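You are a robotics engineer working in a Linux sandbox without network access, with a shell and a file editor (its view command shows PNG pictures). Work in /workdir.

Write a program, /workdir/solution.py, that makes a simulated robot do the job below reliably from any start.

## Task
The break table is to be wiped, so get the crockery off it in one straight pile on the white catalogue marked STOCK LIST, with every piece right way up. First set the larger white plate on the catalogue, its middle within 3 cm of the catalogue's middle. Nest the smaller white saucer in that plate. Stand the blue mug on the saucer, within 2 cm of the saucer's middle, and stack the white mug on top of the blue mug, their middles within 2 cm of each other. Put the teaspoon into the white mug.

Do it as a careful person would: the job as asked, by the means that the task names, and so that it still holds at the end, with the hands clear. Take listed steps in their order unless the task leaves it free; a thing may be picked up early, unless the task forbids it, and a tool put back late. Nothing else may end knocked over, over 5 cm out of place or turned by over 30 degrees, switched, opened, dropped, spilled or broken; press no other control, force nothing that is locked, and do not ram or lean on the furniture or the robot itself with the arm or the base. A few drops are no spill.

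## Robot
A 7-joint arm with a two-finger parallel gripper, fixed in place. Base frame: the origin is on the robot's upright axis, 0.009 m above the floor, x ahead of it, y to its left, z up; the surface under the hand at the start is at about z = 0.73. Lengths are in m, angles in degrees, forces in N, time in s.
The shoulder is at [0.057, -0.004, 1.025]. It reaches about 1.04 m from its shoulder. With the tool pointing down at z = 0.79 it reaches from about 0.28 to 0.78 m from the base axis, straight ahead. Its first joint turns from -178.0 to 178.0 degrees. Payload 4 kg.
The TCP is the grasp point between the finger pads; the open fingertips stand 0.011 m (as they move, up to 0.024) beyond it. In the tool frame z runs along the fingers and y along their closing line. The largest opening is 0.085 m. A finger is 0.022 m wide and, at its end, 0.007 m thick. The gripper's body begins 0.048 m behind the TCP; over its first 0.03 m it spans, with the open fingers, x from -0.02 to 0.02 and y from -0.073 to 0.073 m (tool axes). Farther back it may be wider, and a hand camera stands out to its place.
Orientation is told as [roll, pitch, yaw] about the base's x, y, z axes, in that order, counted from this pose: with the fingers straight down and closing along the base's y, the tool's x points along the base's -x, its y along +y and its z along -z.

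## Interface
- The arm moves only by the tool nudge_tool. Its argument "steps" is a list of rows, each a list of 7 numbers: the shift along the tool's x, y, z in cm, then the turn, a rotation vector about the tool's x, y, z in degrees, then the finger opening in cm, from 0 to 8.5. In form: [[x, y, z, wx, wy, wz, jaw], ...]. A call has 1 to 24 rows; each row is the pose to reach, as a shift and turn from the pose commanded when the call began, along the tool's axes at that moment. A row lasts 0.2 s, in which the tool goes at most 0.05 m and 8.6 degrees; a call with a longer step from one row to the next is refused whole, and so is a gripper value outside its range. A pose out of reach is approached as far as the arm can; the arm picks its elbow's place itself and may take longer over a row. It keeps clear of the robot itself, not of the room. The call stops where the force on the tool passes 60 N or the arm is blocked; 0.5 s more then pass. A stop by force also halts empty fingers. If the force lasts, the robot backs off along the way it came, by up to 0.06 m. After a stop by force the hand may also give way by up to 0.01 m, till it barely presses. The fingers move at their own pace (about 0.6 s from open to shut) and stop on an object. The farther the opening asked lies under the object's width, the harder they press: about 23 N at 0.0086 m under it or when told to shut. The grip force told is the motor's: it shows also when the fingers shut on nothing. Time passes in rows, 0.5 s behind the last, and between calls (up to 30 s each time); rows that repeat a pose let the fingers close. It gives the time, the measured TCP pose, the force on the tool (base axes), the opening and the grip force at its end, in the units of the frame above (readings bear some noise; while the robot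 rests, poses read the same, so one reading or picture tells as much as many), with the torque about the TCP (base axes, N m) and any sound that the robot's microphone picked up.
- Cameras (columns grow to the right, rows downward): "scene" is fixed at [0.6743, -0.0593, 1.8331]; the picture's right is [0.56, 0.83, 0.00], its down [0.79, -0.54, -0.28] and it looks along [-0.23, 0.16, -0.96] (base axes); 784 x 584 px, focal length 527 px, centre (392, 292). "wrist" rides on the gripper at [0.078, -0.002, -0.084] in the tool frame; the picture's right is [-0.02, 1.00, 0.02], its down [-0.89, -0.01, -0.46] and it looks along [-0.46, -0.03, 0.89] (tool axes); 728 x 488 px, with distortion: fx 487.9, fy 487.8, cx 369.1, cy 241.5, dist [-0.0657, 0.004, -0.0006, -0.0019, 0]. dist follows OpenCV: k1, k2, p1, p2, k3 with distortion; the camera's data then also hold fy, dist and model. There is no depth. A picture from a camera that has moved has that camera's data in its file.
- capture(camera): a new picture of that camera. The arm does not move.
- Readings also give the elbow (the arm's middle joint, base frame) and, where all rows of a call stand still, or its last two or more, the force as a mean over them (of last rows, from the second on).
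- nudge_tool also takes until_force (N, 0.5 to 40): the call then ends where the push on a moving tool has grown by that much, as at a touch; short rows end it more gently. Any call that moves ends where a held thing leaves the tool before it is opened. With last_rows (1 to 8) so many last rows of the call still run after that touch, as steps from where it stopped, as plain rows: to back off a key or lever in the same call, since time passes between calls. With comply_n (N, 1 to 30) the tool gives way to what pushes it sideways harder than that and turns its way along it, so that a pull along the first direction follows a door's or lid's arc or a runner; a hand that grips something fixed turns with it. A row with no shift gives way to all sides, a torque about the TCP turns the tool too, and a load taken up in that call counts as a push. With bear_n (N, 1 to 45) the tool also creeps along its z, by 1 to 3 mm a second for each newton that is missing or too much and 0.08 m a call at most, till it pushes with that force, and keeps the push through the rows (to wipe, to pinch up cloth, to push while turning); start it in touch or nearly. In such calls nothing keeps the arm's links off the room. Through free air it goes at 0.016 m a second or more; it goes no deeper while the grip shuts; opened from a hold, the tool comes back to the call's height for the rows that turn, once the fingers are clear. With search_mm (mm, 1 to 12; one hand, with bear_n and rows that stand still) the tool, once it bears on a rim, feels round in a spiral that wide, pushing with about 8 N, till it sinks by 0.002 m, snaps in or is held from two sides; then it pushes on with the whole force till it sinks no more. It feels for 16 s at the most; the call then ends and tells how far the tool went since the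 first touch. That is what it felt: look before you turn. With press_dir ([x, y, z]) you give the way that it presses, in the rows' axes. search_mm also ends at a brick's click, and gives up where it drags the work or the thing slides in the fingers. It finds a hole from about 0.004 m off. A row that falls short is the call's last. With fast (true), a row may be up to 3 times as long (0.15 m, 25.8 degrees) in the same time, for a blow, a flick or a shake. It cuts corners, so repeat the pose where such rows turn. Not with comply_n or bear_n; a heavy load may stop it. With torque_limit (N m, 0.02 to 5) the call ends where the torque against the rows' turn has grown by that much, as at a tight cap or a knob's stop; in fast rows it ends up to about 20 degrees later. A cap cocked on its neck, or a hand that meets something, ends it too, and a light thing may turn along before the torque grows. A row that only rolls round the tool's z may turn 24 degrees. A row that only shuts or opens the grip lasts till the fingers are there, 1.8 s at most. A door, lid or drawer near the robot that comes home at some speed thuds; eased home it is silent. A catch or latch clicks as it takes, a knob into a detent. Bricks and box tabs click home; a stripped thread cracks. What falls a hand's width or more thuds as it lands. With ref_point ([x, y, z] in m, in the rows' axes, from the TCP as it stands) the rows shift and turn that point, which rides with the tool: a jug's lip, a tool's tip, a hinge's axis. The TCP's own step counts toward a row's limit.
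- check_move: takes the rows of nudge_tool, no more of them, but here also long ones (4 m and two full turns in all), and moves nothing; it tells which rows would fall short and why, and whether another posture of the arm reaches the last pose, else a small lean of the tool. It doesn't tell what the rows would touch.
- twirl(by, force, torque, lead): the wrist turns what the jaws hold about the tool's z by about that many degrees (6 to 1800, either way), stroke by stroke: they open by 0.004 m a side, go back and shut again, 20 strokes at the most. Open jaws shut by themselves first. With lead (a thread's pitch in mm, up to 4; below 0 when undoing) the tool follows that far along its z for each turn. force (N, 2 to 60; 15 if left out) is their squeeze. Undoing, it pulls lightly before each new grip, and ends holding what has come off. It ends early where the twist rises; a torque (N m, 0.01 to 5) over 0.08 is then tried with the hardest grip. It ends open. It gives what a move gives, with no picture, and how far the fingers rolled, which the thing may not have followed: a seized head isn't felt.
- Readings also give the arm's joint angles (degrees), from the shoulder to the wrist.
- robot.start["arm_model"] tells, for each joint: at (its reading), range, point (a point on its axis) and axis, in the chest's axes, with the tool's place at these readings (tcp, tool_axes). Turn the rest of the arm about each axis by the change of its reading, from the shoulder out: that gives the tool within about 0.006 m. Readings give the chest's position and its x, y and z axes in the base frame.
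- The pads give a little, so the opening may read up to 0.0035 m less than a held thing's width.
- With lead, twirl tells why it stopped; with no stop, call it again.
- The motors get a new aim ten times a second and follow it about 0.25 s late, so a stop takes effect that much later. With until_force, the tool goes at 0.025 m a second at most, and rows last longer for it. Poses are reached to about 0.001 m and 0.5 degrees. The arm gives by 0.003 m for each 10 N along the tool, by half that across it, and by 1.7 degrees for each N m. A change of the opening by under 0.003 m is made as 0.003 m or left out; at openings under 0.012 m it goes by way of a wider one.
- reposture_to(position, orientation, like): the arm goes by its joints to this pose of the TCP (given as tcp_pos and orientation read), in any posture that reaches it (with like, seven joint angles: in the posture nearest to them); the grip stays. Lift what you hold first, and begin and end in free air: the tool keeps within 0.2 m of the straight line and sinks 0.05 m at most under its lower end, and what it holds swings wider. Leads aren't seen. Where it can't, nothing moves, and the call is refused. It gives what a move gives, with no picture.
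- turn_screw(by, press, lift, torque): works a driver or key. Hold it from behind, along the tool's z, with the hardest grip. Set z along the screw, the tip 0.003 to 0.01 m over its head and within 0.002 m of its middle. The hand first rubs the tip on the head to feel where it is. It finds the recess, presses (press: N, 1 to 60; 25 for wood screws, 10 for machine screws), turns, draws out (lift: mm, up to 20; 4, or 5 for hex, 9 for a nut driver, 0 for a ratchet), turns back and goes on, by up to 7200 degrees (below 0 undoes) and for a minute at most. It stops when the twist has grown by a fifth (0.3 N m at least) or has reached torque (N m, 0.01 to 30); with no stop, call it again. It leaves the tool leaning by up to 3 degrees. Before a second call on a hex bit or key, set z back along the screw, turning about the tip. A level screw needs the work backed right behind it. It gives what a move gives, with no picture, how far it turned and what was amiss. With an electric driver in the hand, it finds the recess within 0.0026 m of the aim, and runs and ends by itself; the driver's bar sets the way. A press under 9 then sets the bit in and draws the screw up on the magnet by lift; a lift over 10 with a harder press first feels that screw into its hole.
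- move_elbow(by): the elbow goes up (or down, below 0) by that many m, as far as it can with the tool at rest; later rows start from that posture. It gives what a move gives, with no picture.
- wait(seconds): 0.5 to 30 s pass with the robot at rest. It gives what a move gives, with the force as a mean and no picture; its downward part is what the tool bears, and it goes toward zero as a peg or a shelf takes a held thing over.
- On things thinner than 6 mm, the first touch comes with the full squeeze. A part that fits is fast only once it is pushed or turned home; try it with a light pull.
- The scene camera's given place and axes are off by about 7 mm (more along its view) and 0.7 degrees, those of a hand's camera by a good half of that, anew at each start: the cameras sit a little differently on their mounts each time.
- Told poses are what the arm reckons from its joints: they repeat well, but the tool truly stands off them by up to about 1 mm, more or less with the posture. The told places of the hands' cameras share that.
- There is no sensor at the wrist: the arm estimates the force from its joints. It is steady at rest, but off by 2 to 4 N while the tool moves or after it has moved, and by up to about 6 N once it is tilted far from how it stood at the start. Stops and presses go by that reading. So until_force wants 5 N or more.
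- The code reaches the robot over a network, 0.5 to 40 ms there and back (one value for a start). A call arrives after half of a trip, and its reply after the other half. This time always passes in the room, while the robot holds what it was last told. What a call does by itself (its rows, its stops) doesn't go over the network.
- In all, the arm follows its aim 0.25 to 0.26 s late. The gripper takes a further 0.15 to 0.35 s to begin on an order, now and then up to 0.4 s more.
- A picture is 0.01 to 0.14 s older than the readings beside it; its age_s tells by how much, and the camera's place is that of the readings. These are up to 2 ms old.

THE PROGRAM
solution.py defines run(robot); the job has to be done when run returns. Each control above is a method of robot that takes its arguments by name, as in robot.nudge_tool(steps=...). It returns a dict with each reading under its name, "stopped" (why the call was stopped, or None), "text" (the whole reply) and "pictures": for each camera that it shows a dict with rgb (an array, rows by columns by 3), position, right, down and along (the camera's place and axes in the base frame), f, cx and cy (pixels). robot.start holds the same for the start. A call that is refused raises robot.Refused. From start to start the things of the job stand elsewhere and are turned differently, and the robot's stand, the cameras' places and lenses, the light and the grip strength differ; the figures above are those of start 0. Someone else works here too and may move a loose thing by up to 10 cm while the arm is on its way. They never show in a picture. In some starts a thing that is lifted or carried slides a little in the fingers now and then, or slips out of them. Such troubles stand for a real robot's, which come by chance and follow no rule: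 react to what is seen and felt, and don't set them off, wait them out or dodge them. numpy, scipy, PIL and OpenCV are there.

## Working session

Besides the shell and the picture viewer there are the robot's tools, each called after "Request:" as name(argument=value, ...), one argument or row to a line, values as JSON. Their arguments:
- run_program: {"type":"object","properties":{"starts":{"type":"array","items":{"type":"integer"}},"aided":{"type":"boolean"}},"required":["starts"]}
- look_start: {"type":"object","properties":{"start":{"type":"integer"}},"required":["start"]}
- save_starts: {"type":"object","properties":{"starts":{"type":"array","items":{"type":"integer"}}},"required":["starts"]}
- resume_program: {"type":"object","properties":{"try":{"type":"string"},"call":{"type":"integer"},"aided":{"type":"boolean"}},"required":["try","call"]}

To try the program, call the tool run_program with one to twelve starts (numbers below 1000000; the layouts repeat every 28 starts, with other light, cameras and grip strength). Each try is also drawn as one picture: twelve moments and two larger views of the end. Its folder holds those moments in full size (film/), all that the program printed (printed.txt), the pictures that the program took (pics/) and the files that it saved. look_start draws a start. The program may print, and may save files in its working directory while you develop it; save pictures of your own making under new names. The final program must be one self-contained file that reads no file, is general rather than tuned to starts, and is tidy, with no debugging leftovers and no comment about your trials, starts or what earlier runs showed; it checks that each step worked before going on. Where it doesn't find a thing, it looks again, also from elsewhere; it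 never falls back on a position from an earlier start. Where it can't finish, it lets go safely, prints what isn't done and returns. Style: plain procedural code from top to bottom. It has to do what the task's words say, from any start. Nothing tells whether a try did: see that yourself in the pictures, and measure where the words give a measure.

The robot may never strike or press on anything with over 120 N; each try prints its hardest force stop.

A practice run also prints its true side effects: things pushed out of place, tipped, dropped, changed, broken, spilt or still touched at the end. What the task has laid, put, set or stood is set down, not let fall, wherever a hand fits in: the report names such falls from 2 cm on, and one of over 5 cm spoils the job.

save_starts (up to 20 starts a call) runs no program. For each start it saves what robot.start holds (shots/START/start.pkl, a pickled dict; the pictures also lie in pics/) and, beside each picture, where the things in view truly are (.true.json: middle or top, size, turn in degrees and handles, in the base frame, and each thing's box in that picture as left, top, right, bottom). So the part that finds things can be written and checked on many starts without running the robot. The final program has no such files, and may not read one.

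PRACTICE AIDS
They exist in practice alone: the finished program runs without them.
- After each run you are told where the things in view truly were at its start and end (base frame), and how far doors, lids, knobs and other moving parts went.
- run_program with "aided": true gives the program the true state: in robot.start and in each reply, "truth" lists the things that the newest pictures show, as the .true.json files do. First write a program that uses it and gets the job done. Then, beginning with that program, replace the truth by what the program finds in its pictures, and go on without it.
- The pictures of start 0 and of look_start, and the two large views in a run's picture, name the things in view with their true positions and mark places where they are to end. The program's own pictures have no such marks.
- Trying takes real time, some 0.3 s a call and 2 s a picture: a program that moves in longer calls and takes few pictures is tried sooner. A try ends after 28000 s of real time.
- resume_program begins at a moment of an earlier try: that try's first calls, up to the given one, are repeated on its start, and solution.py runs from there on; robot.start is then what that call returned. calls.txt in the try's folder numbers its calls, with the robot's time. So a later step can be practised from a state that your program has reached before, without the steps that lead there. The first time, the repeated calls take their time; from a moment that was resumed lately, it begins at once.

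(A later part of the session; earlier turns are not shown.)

```bash
cd /workdir && cat src/30_find.py && cat dev/harness.py
```

```text
# ---------------------------------------------------------------- what stands where

PILE = ["catalogue", "plate", "saucer", "blue mug", "white mug", "spoon"]


def blocks_of(thing):
    centre, axes = thing["centre"], thing["axes"]
    if thing["name"] == "catalogue":
        return [block(centre, 0.006, centre[2], azimuth(axes[:, 0]), CATALOGUE_HALF * thing["size"])]
    if thing["name"] == "spoon":
        return [block(centre, 0.012, centre[2] + 0.012, azimuth(axes[:, 0]), (0.06, 0))]
    foot, radius = foot_of(thing), thing["radius"] + 0.002
    top = max(centre[2], foot[2]) + radius * np.sin(np.radians(tilt_of(thing)))
    if not is_mug(thing["name"]) and tilt_of(thing) > 5:
        spots = rim_points(dict(thing, radius=0.7 * radius), np.arange(0.0, 360.0, 45.0))
        return [block(spot, 0.35 * radius, spot[2] + 0.3 * (top - centre[2])) for spot in [centre, *spots]]
    body = block((centre + foot) / 2, radius, top, azimuth(centre - foot), (level_gap(centre, foot) / 2, 0))
    handle = (centre + foot) / 2 + 0.06 * axes[:, 0]
    return [body, block(handle, 0.018, handle[2] + 0.03)] if is_mug(thing["name"]) else [body]


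def obstacles(*without):
    """The table and all that is known to stand on it, but for the named things."""
    blocks = [block((0, 0), 9.0, world["table"])]
    if "clutter" not in without:
        tops = {(x, y): z for x, y, z in world["clutter"]}
        blocks += [block(place, 0.016, top + 0.008) for place, top in tops.items()]
    return blocks + [part for name, thing in world["things"].items() if name not in without
                     for part in blocks_of(thing)]


def table_height(views):
    """The height at which the grain of the table lines up between views."""
    x, y = np.meshgrid(np.arange(0.3, 1.1, 0.004), np.arange(-0.7, 0.7, 0.004))
    grains = [np.clip(cv2.GaussianBlur(view["light"], (0, 0), 2) - cv2.GaussianBlur(view["light"], (0, 0), 7),
                      -0.01, 0.01) * cv2.erode(view["free"], None, iterations=10) for view in views]

    def agreement(z):
        seen = np.array([sample(grain, project(view, np.dstack([x, y, np.full(x.shape, z)])))
                         for view, grain in zip(views, grains)])
        return (seen.sum(0) ** 2 - (seen ** 2).sum(0)).sum()

    rough = max(world["table"] + np.arange(-0.14, 0.08, 0.006), key=agreement)
    return max(rough + np.arange(-0.005, 0.006, 0.001), key=agreement)


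def coloured_points(views):
    """Points over the table that look strongly coloured from every side that shows them."""
    points = np.stack(np.meshgrid(np.arange(0.2, 1.15, 0.02), np.arange(-0.9, 0.9, 0.02),
                                  world["table"] + np.arange(0.04, 0.32, 0.015)), -1)
    seen, coloured = np.zeros((2, *points.shape[:3]))
    for view in views:
        pixels = project(view, points)
        shown = sample(view["free"], pixels) > 0.99
        seen += shown
        coloured += shown & (sample(view["grey"], pixels) < 0.5)
    return points[(coloured >= 3) & (coloured >= 0.8 * seen)]


def trim_clutter(view):
    """Forget those points of the clutter at which a view shows nothing coloured."""
    points = world["clutter"]
    if len(points):
        sights = points[:, None] + (view["position"] - points)[:, None] * np.linspace(0.05, 0.9, 30)[:, None]
        hidden = gaps(sights, obstacles("clutter")).min(1) < 0.003
        world["clutter"] = points[hidden | (sample(view["free"] * view["grey"], project(view, points)) < 0.99)]


# ---------------------------------------------------------------- looking

def look(point, distance, lean, side=0.0, roll=0.0, unlike=None):
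    """A wrist view of a point, from about that far and with the hand about so; if asked, unlike an earlier view."""
    blocks, routes, penalties = obstacles() + [block((0, 0), 9.0, world["table"] + 0.06)], [], []
    for farther, more_lean, more_side in product((0, 0.06, 0.12), (0, 8, -8, 16, -16, 24), range(-80, 81, 20)):
        axes = hand_axes(bearing(point) + side + more_side, lean + more_lean, roll)
        sight = axes @ unit([-0.34, 0.0, 0.94])
        place = point - (distance + farther) * sight - axes @ [0.078, 0.0, -0.083]
        differs = unlike is None or sight @ unit(point - unlike["position"]) < np.cos(np.radians(25))
        if differs and gaps(place, blocks) > 0.075 and hand_gap(place, axes, blocks, WIDE_OPEN) > 0.02:
            routes.append([(place, axes)])
            penalties.append((more_lean / 15) ** 2 + (more_side / 50) ** 2 + farther / 0.04)
    best, posture = best_route(routes, penalties, blocks, WIDE_OPEN)
    arm["jaw"] = WIDE_OPEN
    travel(routes[best][0], posture, obstacles())
    view = take_view("wrist")
    trim_clutter(view)
    return view


def sweep(lean):
    """Wrist views all along the table, and a scene view from each end; the less the hand leans, the nearer it looks."""
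    lean -= 12 * (world["setbacks"] % 2)
    routes = [[(np.r_[(arm["shoulder"] + 0.45 * heading(towards))[:2], world["table"] + 0.4],
                hand_axes(towards - 0.4 * roll, lean, roll)) for towards in np.linspace(-58, 58, 6) * way]
              for way in (-1, 1) for roll in (-90, 90)]
    best, posture = best_route(routes, [0] * len(routes), obstacles(), WIDE_OPEN)
    arm["jaw"] = WIDE_OPEN
    travel(routes[best][0], posture, obstacles())
    views = [take_view("scene"), take_view("wrist")]
    for pose in routes[best][1:]:
        glide([pose])
        views.append(take_view("wrist"))
    return views + [take_view("scene")]


def attitudes_of(name):
    """The ways in which a piece may have come to lie, other than level."""
    tilts = (20, 38, 56, 74, 90) if is_mug(name) else (12, 24, 36)
    return [turn(heading(float(towards)), tilt) for tilt in tilts for towards in range(0, 360, 15 if tilt > 30 else 30)]


def sightings(view, name, around, span, heights, tilted=False):
    """What may be the named thing in one view, near a place and between two heights; the clearest first."""
    if name not in CROCKERY:
        count = 1 + int((heights[1] - heights[0]) / (0.045 * (view["position"][2] - around[2])))
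        return find_shapes(view, name, around, span, np.linspace(*heights, 2 * count + 1)[1::2])
    radius = CROCKERY[name]["radius"] * world["sizes"].get(name, 1.0)
    found = find_rims(view, name, radius, around, span, heights, attitudes_of(name) if tilted else [np.eye(3)], 6.0)
    others = [thing for other, thing in world["things"].items() if other != name and "mounts" in thing]
    return [piece for piece in found
            if not any(looks_alike(view, piece, other) or is_down_in(view, piece, other) for other in others)]


def looks_alike(view, piece, other):
    """Whether a view shows two rims in about the same place and size."""
    a, b = project(view, rim_points(piece, ROUND)), project(view, rim_points(other, ROUND))
    return np.abs(np.r_[a.min(0) - b.min(0), a.max(0) - b.max(0)]).max() < 0.06 * np.ptp(b, axis=0).max()


def is_down_in(view, piece, mug):
    """Whether what looks like a mug's rim is just something seen through the mouth of a nearer mug."""
    depth = (mug["centre"] - piece["centre"]) @ mug["axes"][:, 2]
    both_mugs = is_mug(piece["name"]) and is_mug(mug["name"])
    return both_mugs and depth > 0.03 and seen_through_mouth(view, mug, piece["centre"])


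def scout(views, name, tilted=False):
    """Rough places of the named thing from far views, the likeliest first."""
    low, high = {"spoon": (0, 0), "catalogue": (0.02, 0.11)}.get(name, (0.01, 0.2))
    per_view = []
    for view in views:
        close = view["camera"] == "wrist"
        around = arm["shoulder"] + 0.6 * heading(bearing(view["position"] + 0.5 * view["along"]) if close else 0.0)
        around[2] = world["table"] + (low + high) / 2
        seen = sightings(view, name, around, 0.28 if close else 0.65, world["table"] + np.array([low, high]), tilted)
        per_view.append([thing for thing in seen if 0.25 < level_gap(thing["centre"], arm["shoulder"]) < 1.0])
        if name == "catalogue" and any(thing["support"][0] > 0.72 for thing in per_view[-1]):
            break
    found = sum(per_view, [])
    votes = [sum(max([other["support"][0] ** 4 / (1 + (np.linalg.norm(other["centre"] - thing["centre"]) / 0.04) ** 4)
                      for other in seen], default=0) for seen in per_view) + 4 * thing["support"][0] for thing in found]
    in_vain = [sum(other["name"] == name and level_gap(other["centre"], thing["centre"]) < 0.08
                   for other in world["false leads"]) for thing in found]
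    return apart([found[k] for k in np.argsort(0.5 * np.array(in_vain) - votes)], 0.08)[:3]


def learn_from(piece):
    """Keep what a well confirmed measurement tells of a piece's size, the cameras' mounts and the table's height."""
    if piece["support"].min() > 0.75:
        arm["mounts"], arm["mount spread"] = piece["mounts"], piece["mount spread"]
        world["sizes"][piece["name"]] = size_of(piece)
        if is_mug(piece["name"]) and tilt_of(piece) < 4 and abs(foot_of(piece)[2] - world["table"]) < 0.025:
            world["table"] = foot_of(piece)[2]


def measure(view, seen):
    """Fix a thing that a close view shows in space, by looking from elsewhere; None if the views disagree."""
    name, centre = seen["name"], seen["centre"]
    distance = 0.22 if is_mug(name) else 0.27
    if name not in CROCKERY:
        second = look(centre, distance, 52, unlike=view)
        joined = [join_sightings([view, second], [seen, shape])
                  for shape in sightings(second, name, centre, 0.05, centre[2] + np.array([-0.02, 0.02]))]
        return next(filter(None, joined), None)
    if tilt_of(seen) > 15:
        side = wrap(azimuth(-seen["axes"][:, 2]) - bearing(centre))
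        views = [view, look(centre, distance, min(30 + tilt_of(seen), 68), np.clip(side, -110, 110), unlike=view)]
    elif not world["sizes"]:
        views = [view] + [look(centre, distance, 45, roll=roll) for roll in (85, -85)]
    else:
        views = [view, look(centre, distance, 54, unlike=view)]
    eye, known = camera_pose(view)[0], name in world["sizes"]
    fits = [fit_rim(views, dict(seen, centre=eye + (centre - eye) * k, radius=seen["radius"] * k, oval=np.zeros(2)),
                    tilt=5.0, size=0.003 if known else 0.05, reach=14.0) for k in ([1] if known else [0.96, 1, 1.04])]
    piece = max(fits, key=lambda fit: fit["support"].sum() - 0.02 * fit["surprise"])
    if piece["support"].min() < 0.55 or piece["surprise"] > 5 or abs(size_of(piece) - 1) > 0.11:
        return None
    if len(views) > 2:
        learn_from(piece)
    if is_mug(name):
        piece["axes"] = find_handle(views, piece)
    return dict(piece, views=views)


def inspect(name, place, stances):
    """Look closely for the named thing near a place, from each stance (lean, side) till it shows."""
    heights = np.clip(place[2] + np.array([-0.04, 0.04]), world["table"], None)
    if name in CROCKERY:
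        heights = np.array([max(world["table"] + 0.01, place[2] - 0.12), place[2] + 0.08])
    for lean, side in stances:
        for _ in range(2):
            view = look(place, 0.25 if is_mug(name) else 0.33, lean, side)
            found = sightings(view, name, place, 0.15, heights)
            if name in CROCKERY and not (found and found[0]["support"][0] > 0.8):
                found += sightings(view, name, place, 0.15, heights, tilted=True)
            found.sort(key=lambda thing: np.linalg.norm(thing["centre"] - place) - thing["support"][0])
            for seen in apart(found, 0.04)[:2]:
                thing = seen["support"][0] > found[0]["support"][0] - 0.15 and measure(view, seen)
                if thing:
                    return thing
            # A clear sighting that could not be measured may have been on the move: look once more.
            if not any(thing["support"][0] > 0.8 for thing in found):
                break
    return None


def locate(name, views=None):
    """Find the named thing: where it was last seen, or else anywhere on the table."""
    things = world["things"]
    thing = name in things and inspect(name, things[name]["centre"], [(25, 0), (58, 0)])
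    if not thing:
        views = views or sweep(20)
        for tilted in (False, True)[:1 + (name in CROCKERY)]:
            for seen in [] if thing else scout(views, name, tilted):
                thing = inspect(name, seen["centre"], [(25, 0), (62, 0)])
                if thing:
                    break
                world["false leads"].append(seen)
    if not thing:
        forget_measures()
        raise Trouble(f"the {name} is not to be seen")
    things[name] = thing
    return thing


def survey():
    """Get a first idea of the table and of all that stands on it."""
    views, things = sweep(40)[:-1], world["things"]
    world["table"] = table_height(views[1:])
    for name in ("plate", "saucer", "catalogue"):
        things.update((name, thing) for thing in scout(views, name)[:1])
    # The spoon may be hidden as yet, so only a clear sighting counts.
    things.update(("spoon", thing) for thing in scout(views, "spoon")[:1] if thing["support"][0] > 0.82)
    close_views = locate("saucer", views)["views"]
    things.update(("plate", thing) for thing in scout(views, "plate")[:1])
    world["table"] = table_height(views[1:] + close_views)
    points = coloured_points(views)
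    dishes = [things[name] for name in ("saucer", "plate") if name in things]
    under = [np.linalg.norm(points[:, :2] - dish["centre"][:2], axis=1) < 0.1 for dish in dishes]
    # A mug that doesn't show yet is most likely under a dish, the blue one where there is more colour.
    for name, k in zip(("blue mug", "white mug"), np.argsort([-near.sum() for near in under], kind="stable")):
        centre = np.r_[dishes[k]["centre"][:2], world["table"] + CROCKERY[name]["height"]]
        things[name] = new_piece(name, centre, np.eye(3), CROCKERY[name]["radius"])
    world["clutter"] = points[sum(under) == 0]
    world["first places"] = np.array([thing["centre"] for thing in things.values()])
    for view in close_views:
        trim_clutter(view)


# ======== development harness
import pickle, time, traceback
np.set_printoptions(precision=2, suppress=True, linewidth=200)
CPU_CAP=800;PICS=[];LAST={};LOG=[]
def log(*a):LOG.append('%6.1f '%arm['reading']['time_s']+' '.join(str(x) for x in a))
_print=print
def print(*a):log('  !',*a)
def track(r):
    if 'truth' not in r:return
    p,A=tool_pose()
    for t in r['truth']:
        c=np.array(t['centre']);n=t['name']
        if n=='marker pen':continue
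        if n=='mug':
            d=lambda k:min(np.linalg.norm(LAST[k][0]-c),np.linalg.norm(LAST[k][1]-A.T@(c-p))+.005)
            ks=sorted([k for k in LAST if k.startswith('mug')],key=d)
            n=ks[0] if ks and (len(ks)==2 or d(ks[0])<.15) else f'mug{len(ks)}'
        h=A.T@(c-p)
        if n in LAST and np.linalg.norm(LAST[n][0]-c)>.0035 and np.linalg.norm(LAST[n][1]-h)>.0035:
            log('  ~',world.get('stage'),n,'world',((c-LAST[n][0])*1e3).round(),'hand',((h-LAST[n][1])*1e3).round(),'yaw',LAST[n][2]['yaw'],t['yaw'],'tilt',LAST[n][2]['tilt'],t['tilt'])
        LAST[n]=(c,h,t)
def true_of(th):
    L=[v[2] for k,v in LAST.items() if th['name'].split()[-1] in k]
    if not L:return ''
    t=min(L,key=lambda t:np.linalg.norm(np.array(t['centre'])+UP*t['size'][2]/2-th['centre']));c=np.array(t['centre'])
    if th['name'] in CROCKERY:
        m=th['centre']-th['axes'][:,2]*t['size'][2]/2
        if is_mug(th['name']):m=m+(heading(t['yaw']) if t['tilt']<20 else th['axes'][:,0])*t['size'][0]*.1545
    else:m=th['centre'];c[2]=t['foot_top_z'][int(th['name']=='catalogue')]
    return f"err {((m-c)*1e3).round(1)} tilt {tilt_of(th):.1f}/{t['tilt']} yaw {wrap(azimuth(th['axes'][:,0])-t['yaw']):.0f}"
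def desc(th):return 'None' if not th else f"{th['name']} {th['centre'].round(3).tolist()} {true_of(th)} sup {th.get('support')} su {th.get('surprise',0):.1f} size {size_of(th) if 'radius' in th else th['size']:.3f}"
def wrapf(name,after=None):
    f=globals()[name]
    def g(*a,**k):
        old=world.get('stage')
        if name in STAGES:world['stage']=name
        t=time.process_time()
        try:r=f(*a,**k)
        finally:world['stage']=old
        if after:after(r,*a,**k)
        if time.process_time()-t>6 and name not in STAGES:log('slow',name,round(time.process_time()-t))
        return r
    globals()[name]=g
STAGES=['locate','take_piece','carry','set_down','put_spoon','let_go','survey']
def a_send(r,poses,*a,**k):
    R=arm['reading'];track(R)
    if world.get('stage') not in('locate','survey') or r:log('    send',world.get('stage'),R['tcp_pos'],'F',R['contact_force'],'o',R['opening'],R['gripper_force'],(r or '')[:70],R.get('sound',''))
class Enough(Exception):pass
def a_view(v,cam):
    if time.process_time()>CPU_CAP:raise Enough('cpu cap')
    PICS.append(dict(tag=world.get('stage'),t=arm['reading']['time_s'],cam={k:v[k] for k in v if k in('position','right','down','along','f','fy','cx','cy','dist')},jpg=cv2.imencode('.jpg',v['rgb'],[1,96])[1],pose=tool_pose(),truth=[x[2] for x in LAST.values()],opening=arm['reading']['opening'],q=joints_now(),mounts=(arm['mounts'],arm['mount spread']),table=world['table'],sizes=dict(world['sizes'])));v['n']=len(PICS)-1
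for n in STAGES:wrapf(n)
wrapf('send',a_send);wrapf('reposture',lambda r,*a:(track(arm['reading']),log('    reposture',np.degrees(joints_now()).round(),arm['reading']['stopped'])))
wrapf('take_view',a_view)
wrapf('measure',lambda r,v,s,*a:log('measure',v['n'],desc(r) if r else 'FAILED '+desc(s)))
wrapf('inspect',lambda r,n,p,*a,**k:r or log('inspect FAILED',n,p,len(PICS)-1))
wrapf('scout',lambda r,v,n,*a:log('spot',n,[desc(x) for x in r[:1]],len(r)))
wrapf('fit_held',lambda r,v,e:log('held',v[0]['n'],desc(r) if r else 'FAILED','| expected',true_of(e)))
wrapf('floor_sparkle',lambda r,v,m:log('sparkle',v['n'],round(r,3)))
wrapf('table_height',lambda r,v:log('table',round(r,4),[x[2]['foot_top_z'][0] for k,x in LAST.items() if 'spoon' in k]))
wrapf('best_route',lambda r,R,P,*a:len(R[0])>1 and log('route',len(R),round(P[r[0]],2),np.degrees(r[1]).round()))
wrapf('plan_carry');wrapf('sightings')
wrapf('survey',lambda r:log('clutter',len(world['clutter']),*[np.round(f(world['clutter'],0),2) for f in(np.min,np.max) if len(world['clutter'])]))
def verdict(robot):
    if not LAST:return
    tl=[x[2]['tilt'] for k,x in LAST.items() if 'mug' in k]
    robot.wait(seconds=20);track(robot.capture(camera='scene'));track(robot.capture(camera='wrist'))
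    g=lambda n:[x[2] for k,x in LAST.items() if n in k]
    M=sorted(g('mug'),key=lambda t:t['centre'][2]);L=g('stock')+g('plate')+g('saucer')+M+g('spoon')
    C=[np.array(t['centre'])-(heading(t['yaw'])*t['size'][0]*.1545 if t['name']=='mug' else 0) for t in L]
    d=np.array([level_gap(a,b) for a,b in zip(C,C[1:])])*1e3;z=np.diff([c[2] for c in C])*1e3;T=[t['tilt'] for t in L]
    ok=(d<[30,20,20,20,40]).all() and (abs(z-[16,6,44,92,24])<[6,4,6,9,15]).all() and max(T[:5])<9
    log('  ! VERDICT','ok' if ok else 'BAD',d.round().astype(int).tolist(),z.round().astype(int).tolist(),T,'cpu',round(time.process_time()))
_run=run
def run(robot):
    learn_arm(robot);track(robot.start)
    try:(experiment if 'experiment' in globals() else _run)(robot)
    except Enough as e:log('  ! ENOUGH',e)
    except Exception:log('  ! CRASH',traceback.format_exc())
    finally:
        try:verdict(robot)
        except Exception as e:log('  ! no verdict',repr(e))
        pickle.dump(PICS,open('p.pkl','wb'));open('log.txt','w').write('\n'.join(LOG)+'\n')
        _print('|'.join(' '.join(l.replace('Setback with the','').replace('!','').split()[1:])[:100] for l in LOG if '  !' in l and not('slipped' in l and 'DROPS' in globals()))[-420:])
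```

```bash
cd /workdir && cat src/20_vision.py
```

```text
# ---------------------------------------------------------------- cameras

CAMERAS = ("wrist", "scene")
# How far the cameras may sit off their told place (m) and axes (rad).
MOUNT_DOUBT = np.repeat([0.004, 0.007, 0.008, 0.012], 3)


def forget_measures():
    """Start afresh on how the cameras sit and how large the pieces are."""
    arm["mounts"], arm["mount spread"], world["sizes"] = np.zeros(12), np.diag(MOUNT_DOUBT), {}


def camera_pose(view, mounts=None):
    """Place and axes (right, down, along) of a view's camera, corrected for how it sits on its mount."""
    error = (arm["mounts"] if mounts is None else mounts).reshape(2, 6)[CAMERAS.index(view["camera"])]
    return view["position"] + view["axes"] @ error[:3], view["axes"] @ cv2.Rodrigues(error[3:])[0]


def project(view, points, mounts=None):
    place, axes = camera_pose(view, mounts)
    local = (points - place) @ axes
    depth = np.maximum(local[..., 2], 0.005)
    x, y = local[..., 0] / depth, local[..., 1] / depth
    k1, k2, p1, p2, k3 = view.get("dist", np.zeros(5))
    r2 = np.minimum(x * x + y * y, 1.6)
    gain = 1 + r2 * (k1 + r2 * (k2 + r2 * k3)) + 2 * p1 * np.clip(y, -1, 1) + 2 * p2 * np.clip(x, -1, 1)
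    return np.stack([view["cx"] + view["f"] * (x * gain + p2 * r2),
                     view["cy"] + view.get("fy", view["f"]) * (y * gain + p1 * r2)], -1)


def pixels_per_metre(view, point):
    return view["f"] / max((point - view["position"]) @ view["along"], 0.03)


def sample(image, pixels):
    """Values of an image at pixel places; zero outside it."""
    flat = pixels.reshape(-1, pixels.shape[-2], 2).astype(np.float32)
    return cv2.remap(image, flat, None, cv2.INTER_LINEAR).reshape(pixels.shape[:-1] + image.shape[2:])


def robot_free_mask(view):
    """1 where the picture is not covered by the robot itself."""
    free = np.ones(view["rgb"].shape[:2], np.float32)
    cv2.rectangle(free, (0, 0), (free.shape[1] - 1, free.shape[0] - 1), 0, 6)
    place, axes = tool_pose()
    side = arm["reading"]["opening"] / 2
    tip = TCP_TO_TIP - 0.012 * (2 * side / WIDE_OPEN) ** 2
    finger = [(0.013, side - 0.001, tip + 0.003), (0.013, side + 0.012, tip + 0.003),
              (0.013, side - 0.001, -0.04), (0.013, side + 0.024, -0.04)]
    links = [(0.021, side, tip - 0.036), (0.021, side + 0.034, tip - 0.042), (0.021, 0, -0.06), (0.021, 0.08, -0.06)]
    for part in (finger, links):
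        for sign in (-1, 1):
            corners = np.array([(edge * x, sign * y, z) for x, y, z in part for edge in (-1, 1)])
            cv2.fillConvexPoly(free, cv2.convexHull(project(view, place + corners @ axes.T).astype(np.int32)), 0)
    if view["camera"] == "scene":
        joints = forward(joints_now()[None])[2][0]
        balls = [(place + axes @ ball[:3], ball[3]) for ball in hand_balls(2 * side)]
        balls += [(a + (b - a) * share, 0.056) for a, b in zip(joints, joints[1:6]) for share in np.linspace(0, 1, 8)]
        for centre, radius in balls:
            column, row = project(view, centre)
            cv2.circle(free, (int(column), int(row)), int(radius * pixels_per_metre(view, centre)), 0, -1)
    return free


def take_view(camera):
    """A new picture, with what the searches need of it."""
    view = dict(arm["robot"].capture(camera=camera)["pictures"][camera], camera=camera, slopes={})
    view["axes"] = Rotation.from_matrix(np.column_stack([view["right"], view["down"], view["along"]])).as_matrix()
    colour = cv2.GaussianBlur(view["rgb"].astype(np.float32), (0, 0), 0.9) + 25
    view["light"] = np.log(colour[..., :2].mean(2))
    tint = np.log(colour[..., [0, 2]] / colour[..., [1, 0]])
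    tint -= np.median(tint[view["light"] >= np.percentile(view["light"], 60)], axis=0)
    view["red"], view["blue"] = tint[..., 0].copy(), tint[..., 1].copy()
    view["grey"] = ((view["red"] < 0.4) & (view["blue"] < 0.22)).astype(np.float32)
    view["free"] = robot_free_mask(view)
    view["grain"] = max(0.004, float(np.percentile(np.linalg.norm(gradient(view["light"]), axis=2), 35)))
    return view


# ---------------------------------------------------------------- image measures

def gradient(image):
    return np.dstack([cv2.Sobel(image, cv2.CV_32F, 1, 0), cv2.Sobel(image, cv2.CV_32F, 0, 1)]) / 8


def edge_field(image, faint):
    """Gradient vectors, of length near 1 on any edge well above the faint level."""
    slope = gradient(image)
    return slope / np.sqrt((slope ** 2).sum(2, keepdims=True) + np.float32(faint ** 2))


def edge_agreement(view, points, outward, blur):
    """Per outline point: how clearly the picture brightens outwards there (-1 to 1), and whether it shows."""
    if blur not in view["slopes"]:
        smooth = cv2.GaussianBlur(view["light"], (0, 0), blur)
        view["slopes"][blur] = edge_field(smooth, 3 * view["grain"] / (0.5 + blur))
    pixels = project(view, points)
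    along = np.gradient(pixels, axis=-2)
    normal = unit(along[..., ::-1] * [1, -1])
    normal *= np.sign((normal * (project(view, points + 0.001 * outward) - pixels)).sum(-1, keepdims=True))
    slope = sample(view["slopes"][blur], pixels)
    return (slope * normal).sum(-1) ** 3 / ((slope ** 2).sum(-1) + 1e-6), sample(view["free"], pixels)


def plane_pixels(view, origin, axes, half, step):
    """Where a view shows the points of a square grid in the x-y plane of the axes."""
    ticks = np.arange(-half, half + 1) * step
    return project(view, origin + ticks[None, :, None] * axes[:, 0] + ticks[:, None, None] * axes[:, 1])


def plane_view(view, image, origin, axes, half, step):
    """An image resampled on such a grid, and where that is seen."""
    pixels = plane_pixels(view, origin, axes, half, step)
    return sample(image, pixels), sample(view["free"], pixels) > 0.99


def shrunk(view, image, point, step):
    """An image smoothed for being resampled in steps of that size near a point."""
    blur = 0.45 * step * pixels_per_metre(view, point)
    return cv2.GaussianBlur(image, (0, 0), blur) if blur > 0.8 else image


def plane_edges(view, origin, axes, half, step):
    """The edge field of a view, resampled on a square in the x-y plane of the axes."""
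    flat, seen = plane_view(view, shrunk(view, view["light"], origin, step), origin, axes, half, step)
    return edge_field(flat, 3.5 * view["grain"]) * cv2.erode(seen.astype(np.float32), None)[..., None]


def line_field(view, blur):
    """How densely, and in which direction, thin edges run through a picture: their normals at twice the angle."""
    slope = (gradient(view["light"]) * (20 / view["grain"])).astype(np.int16)
    crests = cv2.Canny(slope[..., 0].copy(), slope[..., 1].copy(), 30, 50, L2gradient=True) > 0
    x, y = np.moveaxis(edge_field(view["light"], 3 * view["grain"]) * crests[..., None], 2, 0)
    return cv2.GaussianBlur(np.dstack([x * x - y * y, 2 * x * y]), (0, 0), blur) * np.float32(2.5 * blur)


def plane_lines(view, lines, origin, axes, half, step):
    """A line field, resampled on a square in the x-y plane of the axes."""
    pixels = plane_pixels(view, origin, axes, half, step)
    field = sample(lines, pixels) @ [1, 1j] * (sample(view["free"], pixels) > 0.99)
    along_y, along_x = ((change * np.sqrt(field).conj()).real for change in np.gradient(pixels @ [1, 1j]))
    field = np.tanh(np.abs(field) / 1.5) * np.exp(2j * np.arctan2(along_y, along_x))
    return np.dstack([field.real, field.imag]).astype(np.float32)


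def polish(score, start, spread, rounds=12, count=160):
    """Parameters near the start that maximise a score, by narrowing random trials."""
    random = np.random.default_rng(0)
    best, root = np.array(start, float), np.diag(spread)
    for _ in range(rounds):
        trials = np.vstack([best, best + random.standard_normal((count, len(best))) @ root.T])
        leaders = trials[np.argsort(-score(trials))[:count // 8]]
        scatter = (leaders - best).T @ (leaders - best) / len(leaders)
        root = np.linalg.cholesky(0.75 * scatter + 0.15 * root @ root.T)
        best = leaders[:3].mean(0)
    return best


# ---------------------------------------------------------------- rims of the crockery

# Usual proportions; the true size of each piece is measured. "edges" tells at which distances from the
# rim's line the picture brightens (+) or darkens (-) outwards, "seat" how far under the rim the next piece stands.
CROCKERY = {
    "plate": dict(radius=0.1002, height=0.020, seat=0.014, edges=[(0.0, -1.0)]),
    "saucer": dict(radius=0.0752, height=0.020, seat=0.014, edges=[(0.0, -1.0)]),
    "blue mug": dict(radius=0.0374, height=0.095, seat=0.003, edges=[(-0.0014, 0.4), (0.0014, -0.6)]),
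    "white mug": dict(radius=0.0382, height=0.095, seat=0.003, edges=[(-0.002, 0.7), (0.002, -0.3)]),
}
# The dark line round the floor inside a mug.
MUG_FLOOR = dict(radius=0.0315, depth=0.081, edges=[(-0.0009, -0.7), (0.0009, 0.7)])


def is_mug(name):
    return name.endswith("mug")


def size_of(piece):
    return piece["radius"] / CROCKERY[piece["name"]]["radius"]


def height_of(piece):
    return CROCKERY[piece["name"]]["height"] * size_of(piece)


def foot_of(piece):
    return piece["centre"] - piece["axes"][:, 2] * height_of(piece)


def tilt_of(thing):
    return float(np.degrees(np.arccos(np.clip(thing["axes"][2, 2], -1, 1))))


def new_piece(name, centre, axes, radius):
    """A piece of crockery: the middle of its rim, and axes with z out of its mouth and x towards any handle."""
    return dict(name=name, centre=centre, axes=axes, radius=radius, oval=np.zeros(2))


def rim_points(piece, degrees, floor=False):
    """Points round the rim of a piece, or round its floor."""
    radius, depth = (MUG_FLOOR["radius"], MUG_FLOOR["depth"]) if floor else (CROCKERY[piece["name"]]["radius"], 0.0)
    points = heading(degrees) * radius * (1 + heading(2 * degrees)[:, :2] @ piece["oval"])[:, None] - depth * UP
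    return piece["centre"] + size_of(piece) * points @ piece["axes"].T


def seen_through_mouth(view, mug, points):
    """Whether the camera can look at these points inside a mug."""
    eye, points = ((place - mug["centre"]) @ mug["axes"] for place in (view["position"], points))
    crossing = eye + (points - eye) * eye[2] / np.maximum(eye[2] - points[..., 2:], 1e-6)
    return np.linalg.norm(crossing, axis=-1) < 0.88 * mug["radius"]


def ring_template(cells):
    """What the line field looks like round a circle that is that many cells in radius."""
    ticks = np.arange(-int(cells) - 1, int(cells) + 2)
    offset = ticks + 1j * ticks[:, None]
    ring = np.maximum(0, 1 - np.abs(np.abs(offset) - cells)) * np.exp(2j * np.angle(offset))
    return (np.dstack([ring.real, ring.imag]) / np.abs(ring).sum()).astype(np.float32)


def rim_candidates(view, name, radius, around, span, heights, attitudes):
    """Likely rims within a span of a place, between two heights, for the given axes; the best first."""
    step = radius / 20
    half = int((span + 1.2 * radius) / step)
    lines = line_field(view, max(0.8, 0.5 * step * pixels_per_metre(view, around)))
    eye = camera_pose(view)[0]
    nearer = (eye[2] - around[2]) / np.maximum(eye[2] - np.array(heights), 0.05)
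    sizes = np.arange(radius / step * nearer[0], min(radius / step * nearer[1], 0.85 * half) + 0.5, 0.7)
    templates = [ring_template(cells) for cells in sizes]
    found = []
    for axes in attitudes:
        if unit(eye - around) @ axes[:, 2] < 0.35:
            continue
        field = plane_lines(view, lines, around, axes, half, step)
        for cells, template in zip(sizes, templates):
            match = cv2.matchTemplate(field, template, cv2.TM_CCORR)
            for _ in range(2):
                _, score, _, spot = cv2.minMaxLoc(match)
                cv2.circle(match, spot, int(cells / 2), 0, -1)
                middle = around + axes[:, :2] @ (np.array(spot) + len(template) // 2 - half) * step
                centre = eye + (middle - eye) * radius / (cells * step)
                if score > 0.13 and heights[0] - 0.015 < centre[2] < heights[1] + 0.015:
                    found.append((score, new_piece(name, centre, axes, radius)))
    distinct = []
    for _, piece in sorted(found, key=lambda entry: -entry[0])[:300]:
        if all(np.linalg.norm(piece["centre"] - other["centre"]) > radius / 4
               or piece["axes"][:, 2] @ other["axes"][:, 2] < 0.85 for other in distinct):
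            distinct.append(piece)
    return distinct[:6]


def rim_edges(view, piece, floor, mounts, nudge, reach):
    """Where a picture shows a rim or floor within some pixels of its expected line, and how much of it is in view."""
    degrees = np.arange(0.0, 360.0, 3.0)
    points = rim_points(piece, degrees, floor) + nudge
    pixels = project(view, points, mounts)
    along = unit(np.roll(pixels, -1, 0) - np.roll(pixels, 1, 0))
    normal = along[:, ::-1] * [1, -1]
    normal *= np.sign((normal * (pixels - project(view, points.mean(0), mounts))).sum(1, keepdims=True))
    zoom = view["f"] / np.maximum((points - view["position"]) @ view["along"], 0.03)
    offsets = np.arange(-reach, reach + 0.1, 0.25)
    response = np.zeros((len(degrees), len(offsets)))
    for shift, weight in (MUG_FLOOR if floor else CROCKERY[piece["name"]])["edges"]:
        line = pixels[:, None] + (offsets + shift * zoom[:, None])[..., None] * normal[:, None]
        width = np.maximum(0.8, (0.0008 if floor else 0.0004) * zoom)[:, None, None] * normal[:, None]
        rise = np.mean([sample(view["light"], line + aside * along[:, None] + width)
                        - sample(view["light"], line + aside * along[:, None] - width)
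                        for aside in (-3, -1.5, 0, 1.5, 3)], 0)
        response += weight * np.arcsinh(rise / (3 * view["grain"]))
    response *= sample(view["free"], pixels[:, None] + offsets[:, None] * normal[:, None]) > 0.99
    best = np.argmax(response * (1 - 0.4 * (offsets / reach) ** 2), 1)
    shown = (sample(view["free"], pixels) > 0.99) & (not floor or seen_through_mouth(view, piece, points))
    good = shown & (response[np.arange(len(best)), best] > 0.5)
    return (degrees[good], (pixels + offsets[best, None] * normal)[good], normal[good]), int(shown.sum())


def fit_rim(views, start, shift=0.05, tilt=2.0, size=0.004, pivot=None, reach=10.0, floor=False):
    """Fit a rim, and with it the cameras' mounts, to the edges in some views; for a mug also its floor, if asked.

    shift (m), tilt (degrees, about the pivot) and size (a share) tell how far off the start may be.
    The result's "support" is, per view and line, the share of the visible line that lies on an edge.
    """
    pivot = start["centre"] if pivot is None else pivot
    lines = [(k, on_floor) for on_floor in (False, True)[:1 + floor] for k in range(len(views))]
    slack = [0.7 + 0.0003 * pixels_per_metre(views[k], start["centre"]) for k, _ in lines]

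    def unpack(x):
        spin = cv2.Rodrigues(x[3:6] * np.radians(tilt))[0]
        piece = dict(start, centre=pivot + spin @ (start["centre"] - pivot) + x[:3] * shift, axes=spin @ start["axes"],
                     radius=start["radius"] * (1 + x[6] * size), oval=start["oval"] + x[7:9] * 0.003)
        return piece, arm["mounts"] + arm["mount spread"] @ x[9:21], x[21:].reshape(-1, 3) * 0.0005

    def edges_near(x, width):
        piece, mounts, nudges = unpack(x)
        return [rim_edges(views[k], piece, on_floor, mounts, nudges[k], width * px)
                for (k, on_floor), px in zip(lines, slack)]

    def misses(x):
        piece, mounts, nudges = unpack(x)
        return [((project(views[k], rim_points(piece, degrees, on_floor) + nudges[k], mounts) - pixels) * normal).sum(1)
                / px for (k, on_floor), px, ((degrees, pixels, normal), _) in zip(lines, slack, edges)]

    x = np.zeros(21 + 3 * len(views))
    for width in np.geomspace(reach, 2.5, 7):
        edges = edges_near(x, width)
        miss = np.concatenate(misses(x))
        jacobian = np.column_stack([(np.concatenate(misses(x + 1e-3 * e)) - miss) / 1e-3 for e in np.eye(len(x))])
        change = np.zeros(len(x))
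        for scale in (0.6, 0.4, 0.25, 0.25):
            weighted = jacobian.T / (1 + ((miss + jacobian @ change) / (scale * width)) ** 2) ** 2
            knowledge = weighted @ jacobian + np.eye(len(x))
            change = -np.linalg.solve(knowledge, weighted @ miss + x)
        x += change
    piece, piece["mounts"], _ = unpack(x)
    piece["mount spread"] = arm["mount spread"] @ np.linalg.cholesky(np.linalg.inv(knowledge)[9:21, 9:21])
    edges = edges_near(x, 3.5)
    piece["support"] = np.array([(np.abs(miss) < 1).sum() / max(edge[1], 40) for miss, edge in zip(misses(x), edges)])
    piece["surprise"] = float(np.linalg.norm(x[9:]))
    return piece


def colour_fits(view, piece):
    """Whether the picture has the piece's colour along its rim."""
    degrees = np.arange(0.0, 360.0, 6.0)
    shares, limit = ((1.05, 1.08, 1.11), 0.14) if is_mug(piece["name"]) else ((0.9,), 0.25)
    pixels = np.array([project(view, rim_points(dict(piece, radius=piece["radius"] * s), degrees)) for s in shares])
    shown = sample(view["free"], pixels).min(0) > 0.99
    if shown.sum() < 12:
        return False
    blue = np.percentile(sample(view["blue"], pixels).max(0)[shown], 65) > limit
    red = np.median(sample(view["red"], pixels)[:, shown]) > 0.25
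    return not red and blue == (piece["name"] == "blue mug")


def find_rims(view, name, radius, around, span, heights, attitudes=(np.eye(3),), tilt=3.0):
    """The rims of that kind that one view shows, the clearest first."""
    fits = [fit_rim([view], piece, tilt=tilt, reach=6.0)
            for piece in rim_candidates(view, name, radius, around, span, heights, attitudes)]
    fits = [piece for piece in fits if piece["support"][0] > 0.55 and colour_fits(view, piece)
            and heights[0] - 0.015 < piece["centre"][2] < heights[1] + 0.015]
    return sorted(fits, key=lambda piece: -piece["support"][0])


def find_handle(views, mug):
    """The mug's axes, turned so that x points to its handle."""
    degrees = np.arange(0.0, 360.0, 2.0)
    out = heading(degrees) @ mug["axes"].T
    across = np.cross(mug["axes"][:, 2], out)[:, None]
    reach = np.linspace(0.044, 0.072, 15) * size_of(mug)
    depth = np.interp(reach, [0.04, 0.055, 0.066, 0.074], [0.019, 0.018, 0.024, 0.038])
    spine = mug["centre"] + out[:, None] * reach[:, None] - depth[:, None] * mug["axes"][:, 2]
    score = np.zeros(len(degrees))
    for view in views:
        if mug["name"] == "blue mug":
            score += np.clip(sample(view["blue"], project(view, spine)), 0, 0.4).mean(1)
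        sides = []
        for sign in (-1, 1):
            rises = [edge_agreement(view, spine + sign * half * across, sign * across, 1.2)
                     for half in (0.005, 0.006, 0.007)]
            sides.append(np.max([(np.abs(rise) * shown).mean(1) for rise, shown in rises], 0))
        score += np.minimum(*sides) + 0.3 * np.maximum(*sides)
    return mug["axes"] @ turn(UP, degrees[np.argmax(score)])


def fit_held(views, expected):
    """Fit a piece in the hand, which may have slid or swung between the pads; None if it doesn't show."""
    place, axes = tool_pose()
    pivot, random, fits = place + 0.012 * axes[:, 2], np.random.default_rng(0), []
    for doubt in np.minimum(np.arange(24) / 6, 1.3):
        spin = Rotation.from_rotvec(axes @ random.normal(0, [0.04, 0.16, 0.04]) * doubt).as_matrix()
        slide = axes @ random.normal([0, 0, 0.002], [0.004, 0.001, 0.004]) * doubt
        start = dict(expected, centre=pivot + slide + spin @ (expected["centre"] - pivot), axes=spin @ expected["axes"])
        fits.append(fit_rim(views, start, 0.005, 8.0, 0.002, pivot, 14.0, is_mug(expected["name"])))
        if len(fits) > 2 and any(fit["support"][0] > 0.88 and fit["support"][-1] > 0.55 for fit in fits):
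            break
    best = max(fits, key=lambda piece: piece["support"][0] + 0.3 * piece["support"][-1])
    return best if best["support"][0] > 0.65 else None
```

```bash
cd /workdir && cat src/25_shapes.py; ls runs/023_start104; cat runs/023_start104/printed.txt; sed -n 20,125p runs/023_start104/calls.txt | cut -c1-110
```

```text
# ---------------------------------------------------------------- flat shapes: the lettering and the spoon

# Shapes are drawn on a grid of millimetres; x runs along the text, or from the spoon's handle to its bowl.
GRID_X, GRID_Y = np.meshgrid(np.arange(-80.0, 81.0), np.arange(-22.0, 23.0))
LETTER_SPANS = [(-68, -55), (-53, -40), (-38, -23), (-20, -7), (-3, 10), (20, 31), (35, 37), (41, 53), (55, 68)]
SPOON_WIDTHS = [(-70, 2.5), (-67, 4.2), (-40, 4.1), (-15, 3.2), (0, 2.3), (21, 2.1), (25, 4.5), (30, 10), (37, 13.3),
                (46, 14.7), (56, 12.8), (64, 9.5), (70, 3)]
SPOON_HEIGHTS = [(-70, 2), (-45, 2), (15, 13), (28, 9), (70, 9)]
CATALOGUE_HALF = np.array([0.15, 0.11])


def shape_drawing(name):
    """How much of each grid cell the shape covers."""
    if name == "spoon":
        half_width = np.interp(GRID_X, *np.transpose(SPOON_WIDTHS), left=-1, right=-1)
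        return np.clip(half_width - np.abs(GRID_Y) + 0.5, 0, 1).astype(np.float32)
    drawing = np.zeros(GRID_X.shape, np.float32)
    for letter, (left, right) in zip("STOCKLIST", LETTER_SPANS):
        glyph = cv2.putText(np.zeros((160, 160), np.uint8), letter, (25, 125), cv2.FONT_HERSHEY_SIMPLEX, 4, 255, 16)
        x, y, width, height = cv2.boundingRect(glyph)
        glyph = cv2.resize(glyph[y:y + height, x:x + width], (right - left + 1, 17), interpolation=cv2.INTER_AREA)
        drawing[13:30, 80 + left:81 + right] = glyph[::-1] / 255
    return drawing


def marks_in(light, zoom, name):
    """How far (0 to 1) narrow things stand out in an image of zoom pixels per metre: dark, or glinting if of steel."""
    glint = 2 * int(0.0048 * zoom) + 1 if name == "spoon" else 1
    matt = cv2.morphologyEx(light, cv2.MORPH_OPEN, cv2.getStructuringElement(cv2.MORPH_ELLIPSE, (glint, glint)))
    window = np.ones((2 * int(0.018 * zoom) + 1,) * 2, np.uint8)
    lightest = cv2.dilate(matt, window)
    return np.clip(np.maximum((cv2.erode(lightest, window) - matt - 0.1) / 0.5, (light - lightest) / 0.12), 0, 1)


def shape_candidates(view, name, around, span, step=0.002):
    """Likely places of a shape that lies level with a place and within a span of it, the best first."""
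    half = int((span + 0.09) / step)
    flat, seen = plane_view(view, shrunk(view, view["light"], around, step), around, np.eye(3), half, step)
    ink = marks_in(flat * seen, 1 / step, name) * seen
    ink *= plane_view(view, view["grey"], around, np.eye(3), half, step)[0]
    window = tuple(2 * int(extent * 0.0005 / step) + 1 for extent in GRID_X.shape[::-1])
    cells = np.dstack(np.meshgrid(*(np.arange(count) - count // 2 for count in window))) * step * 1000
    template = sample(cv2.GaussianBlur(shape_drawing(name), (0, 0), 700 * step), cells + [80, 22])
    template -= 0.8 * cv2.GaussianBlur(template, (0, 0), 0.008 / step)
    template = unit((template - template.mean()).ravel()).reshape(template.shape).astype(np.float32)
    found = []
    for degrees in np.arange(0.0, 360.0, 3.0):
        turned = cv2.warpAffine(ink, cv2.getRotationMatrix2D((half, half), degrees, 1.0), ink.shape)
        variance = cv2.blur(turned ** 2, window) - cv2.blur(turned, window) ** 2 + 0.003
        _, score, _, spot = cv2.minMaxLoc(cv2.filter2D(turned, -1, template) / np.sqrt(variance * template.size))
        axes = turn(UP, degrees)
        centre = around + axes[:, :2] @ (np.array(spot) - half) * step
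        found.append(dict(name=name, centre=centre, axes=axes, size=1.0, score=score))
    found.sort(key=lambda shape: -shape["score"])
    return apart([shape for shape in found if shape["score"] > 0.4], 0.04)[:6]


def correlation(a, b, weights):
    """Weighted correlation along the last axis; less where a is flat or much of the weight is missing."""
    count = weights.sum(-1, keepdims=True)
    a, b = ((values - (values * weights).sum(-1, keepdims=True) / count) * weights for values in (a, b))
    scale = np.sqrt(((a * a).sum(-1) + 0.002 * count[..., 0]) * ((b * b).sum(-1) + 0.1))
    return (a * b).sum(-1) / scale * np.minimum(1, 1.5 * weights.mean(-1))


def shape_points(shape, lengthwise, crosswise=0.0):
    """Points on a shape, given in millimetres along and across it."""
    heights = np.interp(lengthwise, *np.transpose(SPOON_HEIGHTS)) * (shape["name"] == "spoon")
    points = np.stack(np.broadcast_arrays(lengthwise, crosswise, heights), -1) / 1000
    return shape["centre"] + shape["size"] * points @ shape["axes"].T


def fit_shape(view, start):
    """Fit a shape, in its own plane, to a view; "support" tells how well the picture's marks go with it."""
    zoom = pixels_per_metre(view, start["centre"])
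    marks = marks_in(view["light"], zoom, start["name"]) * view["grey"]
    drawing = shape_drawing(start["name"])
    near = (cv2.dilate(drawing, np.ones((11, 11), np.uint8)) > 0) & ((GRID_X + 2 * GRID_Y) % 3 == 0)
    points, rear = shape_points(start, GRID_X[near], GRID_Y[near]) - start["centre"], GRID_X[near] < 16

    def changes(trials):
        spins = Rotation.from_rotvec(trials[:, 2:3] * start["axes"][:, 2]).as_matrix()
        return start["centre"] + trials[:, :2] @ start["axes"][:, :2].T, spins, 1 + trials[:, 3]

    def likeness(trials):
        centres, spins, growths = changes(trials)
        pixels = project(view, centres[:, None] + growths[:, None, None] * points @ spins.transpose(0, 2, 1))
        seen, shown = sample(blurred, pixels), sample(view["free"], pixels) + 1e-6
        halves = [correlation(seen[:, part], wanted[part], shown[:, part]) for part in (rear, ~rear)]
        return 0.7 * np.minimum(*halves) + 0.3 * np.maximum(*halves) - 0.5 * trials[:, 3] ** 2

    best = np.zeros(4)
    for blur in (2.5, 0.8):
        blurred = cv2.GaussianBlur(marks, (0, 0), blur * zoom / 1000)
        wanted = cv2.GaussianBlur(drawing, (0, 0), blur)[near]
        best = polish(likeness, best, np.array([0.001, 0.001, 0.012, 0.016]) * blur, 6, 96)
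    centre, spin, growth = (value[0] for value in changes(best[None]))
    return dict(start, centre=centre, axes=spin @ start["axes"], size=start["size"] * growth,
                support=likeness(best[None]))


def find_shapes(view, name, around, span, heights):
    """The shapes of that kind that one view shows at about these heights, the clearest first."""
    fits = [fit_shape(view, shape) for z in heights
            for shape in shape_candidates(view, name, np.r_[around[:2], z], span)]
    enough = 0.62 if view["camera"] == "wrist" else 0.56
    return sorted([shape for shape in fits if shape["support"][0] > enough], key=lambda shape: -shape["support"][0])


def cross_sights(views, points):
    """Where the lines of sight from some views through these points meet, and by how much they miss."""
    eyes = np.array([camera_pose(view)[0] for view in views])
    across = np.array([np.eye(3) - np.outer(ray, ray) for ray in unit(points - eyes)])
    meeting = np.linalg.solve(across.sum(0), (across @ eyes[..., None]).sum(0))[:, 0]
    return meeting, np.linalg.norm(across @ (meeting - eyes)[..., None], axis=1).max()


def join_sightings(views, shapes):
    """The shape in space that was seen in each of some views, or None if the sightings disagree."""
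    marks = np.array([-50.0, 46.0])
    (rear, rear_miss), (front, front_miss) = (
        cross_sights(views, np.array([shape_points(shape, mark) for shape in shapes])) for mark in marks)
    model = shape_points(dict(shapes[0], centre=np.zeros(3), axes=np.eye(3), size=1.0), marks)
    size = np.linalg.norm(front - rear) / np.linalg.norm(model[1] - model[0])
    pitch = np.degrees(np.arcsin(unit(model[1] - model[0])[2]) - np.arcsin(unit(front - rear)[2]))
    axes = turn(UP, azimuth(front - rear)) @ turn([0, 1, 0], pitch if abs(pitch) > 8 else 0)
    if max(rear_miss, front_miss) > 0.0035 or abs(size - 1) > 0.14:
        return None
    centre, eye = (rear + front) / 2 - size * axes @ model.mean(0), camera_pose(views[0])[0]
    on_table = abs(pitch) <= 8 and abs(centre[2] - world["table"]) < 0.02
    farther = (eye[2] - world["table"]) / (eye[2] - centre[2]) if on_table else 1.0
    return dict(shapes[0], centre=eye + (centre - eye) * farther, axes=axes, size=size * farther, views=views)


def outline_of(view, catalogue):
    """The edges that a view shows along the catalogue's border."""
    places = np.abs(np.dstack(np.meshgrid(*[np.arange(-86, 87) * 0.002] * 2)))
    border = np.abs((places - CATALOGUE_HALF * catalogue["size"]).max(2) + 0.003) < 0.014
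    return plane_edges(view, catalogue["centre"], catalogue["axes"], 86, 0.002) * border[..., None]


def follow_outline(view, catalogue):
    """The catalogue where a new view shows its outline, whatever lies on its lettering; None if it doesn't show."""
    outline, found = catalogue["outline"], []
    for degrees in np.arange(-24.0, 24.1, 1.5):
        axes = catalogue["axes"] @ turn(UP, degrees)
        match = cv2.matchTemplate(plane_edges(view, catalogue["centre"], axes, 146, 0.002), outline, cv2.TM_CCORR)
        _, score, _, spot = cv2.minMaxLoc(match / (outline ** 2).sum())
        found.append(dict(catalogue, centre=catalogue["centre"] + axes[:, :2] @ (np.array(spot) - 60) * 0.002,
                          axes=axes, score=score))
    best = max(found, key=lambda entry: entry["score"])
    return best if best["score"] > 0.36 else None


def floor_sparkle(view, mug):
    """How much fine contrast a view from above shows on a mug's floor: little, unless a spoon stands there."""
    ring = rim_points(mug, np.arange(0.0, 360.0, 4.0), floor=True)
    middle = ring.mean(0)
    floor = middle + (ring - middle) * np.sqrt(np.linspace(0.02, 0.6, 20))[:, None, None]
    zoom = pixels_per_metre(view, middle)
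    fine, coarse = (cv2.GaussianBlur(view["light"], (0, 0), blur * zoom) for blur in (0.0006, 0.0016))
    contrast = sample(np.abs(fine - coarse), project(view, floor)) * seen_through_mouth(view, mug, floor)
    return float(np.percentile(contrast, 95))
calls.txt
film
film.png
pics
printed.txt
solution.py
Setback with the plate: the plate is no longer where it was
Setback with the plate: the plate is no longer where it was
Done.
20 73.8 s capture
21 77.1 s nudge_tool
22 77.1 s capture
23 82.0 s nudge_tool
24 82.1 s capture
25 88.7 s nudge_tool
26 88.7 s capture
27 93.9 s nudge_tool
28 93.9 s capture
29 98.8 s nudge_tool
30 98.8 s capture
31 101.4 s nudge_tool
32 101.4 s capture
33 106.5 s nudge_tool
34 108.2 s nudge_tool
35 108.2 s capture
36 111.1 s nudge_tool
37 112.8 s nudge_tool
38 114.6 s nudge_tool
39 118.9 s nudge_tool
40 118.9 s capture
41 118.9 s capture
42 121.9 s nudge_tool
43 125.8 s nudge_tool
44 127.9 s nudge_tool
45 131.3 s nudge_tool
46 133.8 s nudge_tool
47 142.9 s reposture_to
48 144.6 s nudge_tool
49 144.6 s capture
50 146.6 s nudge_tool
51 153.6 s reposture_to
52 156.1 s nudge_tool
53 156.1 s capture
54 159.4 s nudge_tool
55 166.2 s reposture_to
56 167.9 s nudge_tool
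57 167.9 s capture
58 169.8 s nudge_tool
59 169.8 s capture
60 171.9 s nudge_tool
61 179.1 s reposture_to
62 181.3 s nudge_tool
63 181.3 s capture
64 186.2 s nudge_tool
65 187.9 s nudge_tool
66 187.9 s capture
67 190.8 s nudge_tool
68 199.7 s reposture_to
69 201.4 s nudge_tool
70 201.4 s capture
71 203.8 s nudge_tool
72 210.6 s reposture_to
73 212.8 s nudge_tool
74 212.8 s capture
75 217.9 s nudge_tool
76 219.6 s nudge_tool
77 219.6 s capture
78 222.4 s nudge_tool
79 231.8 s reposture_to
80 233.5 s nudge_tool
81 233.5 s capture
82 235.7 s nudge_tool
83 244.2 s reposture_to
84 246.4 s nudge_tool
85 246.4 s capture
86 254.6 s nudge_tool
87 256.7 s nudge_tool
88 258.4 s nudge_tool
89 258.4 s capture
90 261.3 s nudge_tool
91 263.8 s nudge_tool
92 265.8 s nudge_tool
93 267.3 s nudge_tool
94 267.3 s capture
95 267.4 s capture
96 269.9 s nudge_tool
97 274.1 s nudge_tool
98 276.2 s nudge_tool
99 280.5 s nudge_tool
100 285.3 s nudge_tool
101 285.3 s capture
102 287.3 s nudge_tool
103 295.9 s reposture_to
104 299.0 s nudge_tool
105 299.0 s capture
106 301.9 s nudge_tool
107 310.4 s reposture_to
108 311.9 s nudge_tool
109 311.9 s capture
110 313.9 s nudge_tool
111 322.1 s reposture_to
112 324.3 s nudge_tool
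113 324.3 s capture
114 329.0 s nudge_tool
115 330.7 s nudge_tool
116 330.7 s capture
117 333.5 s nudge_tool
118 335.0 s nudge_tool
119 336.9 s nudge_tool
120 340.4 s nudge_tool
121 340.4 s capture
122 340.5 s capture
123 343.9 s nudge_tool
124 348.4 s nudge_tool
125 350.5 s nudge_tool
```

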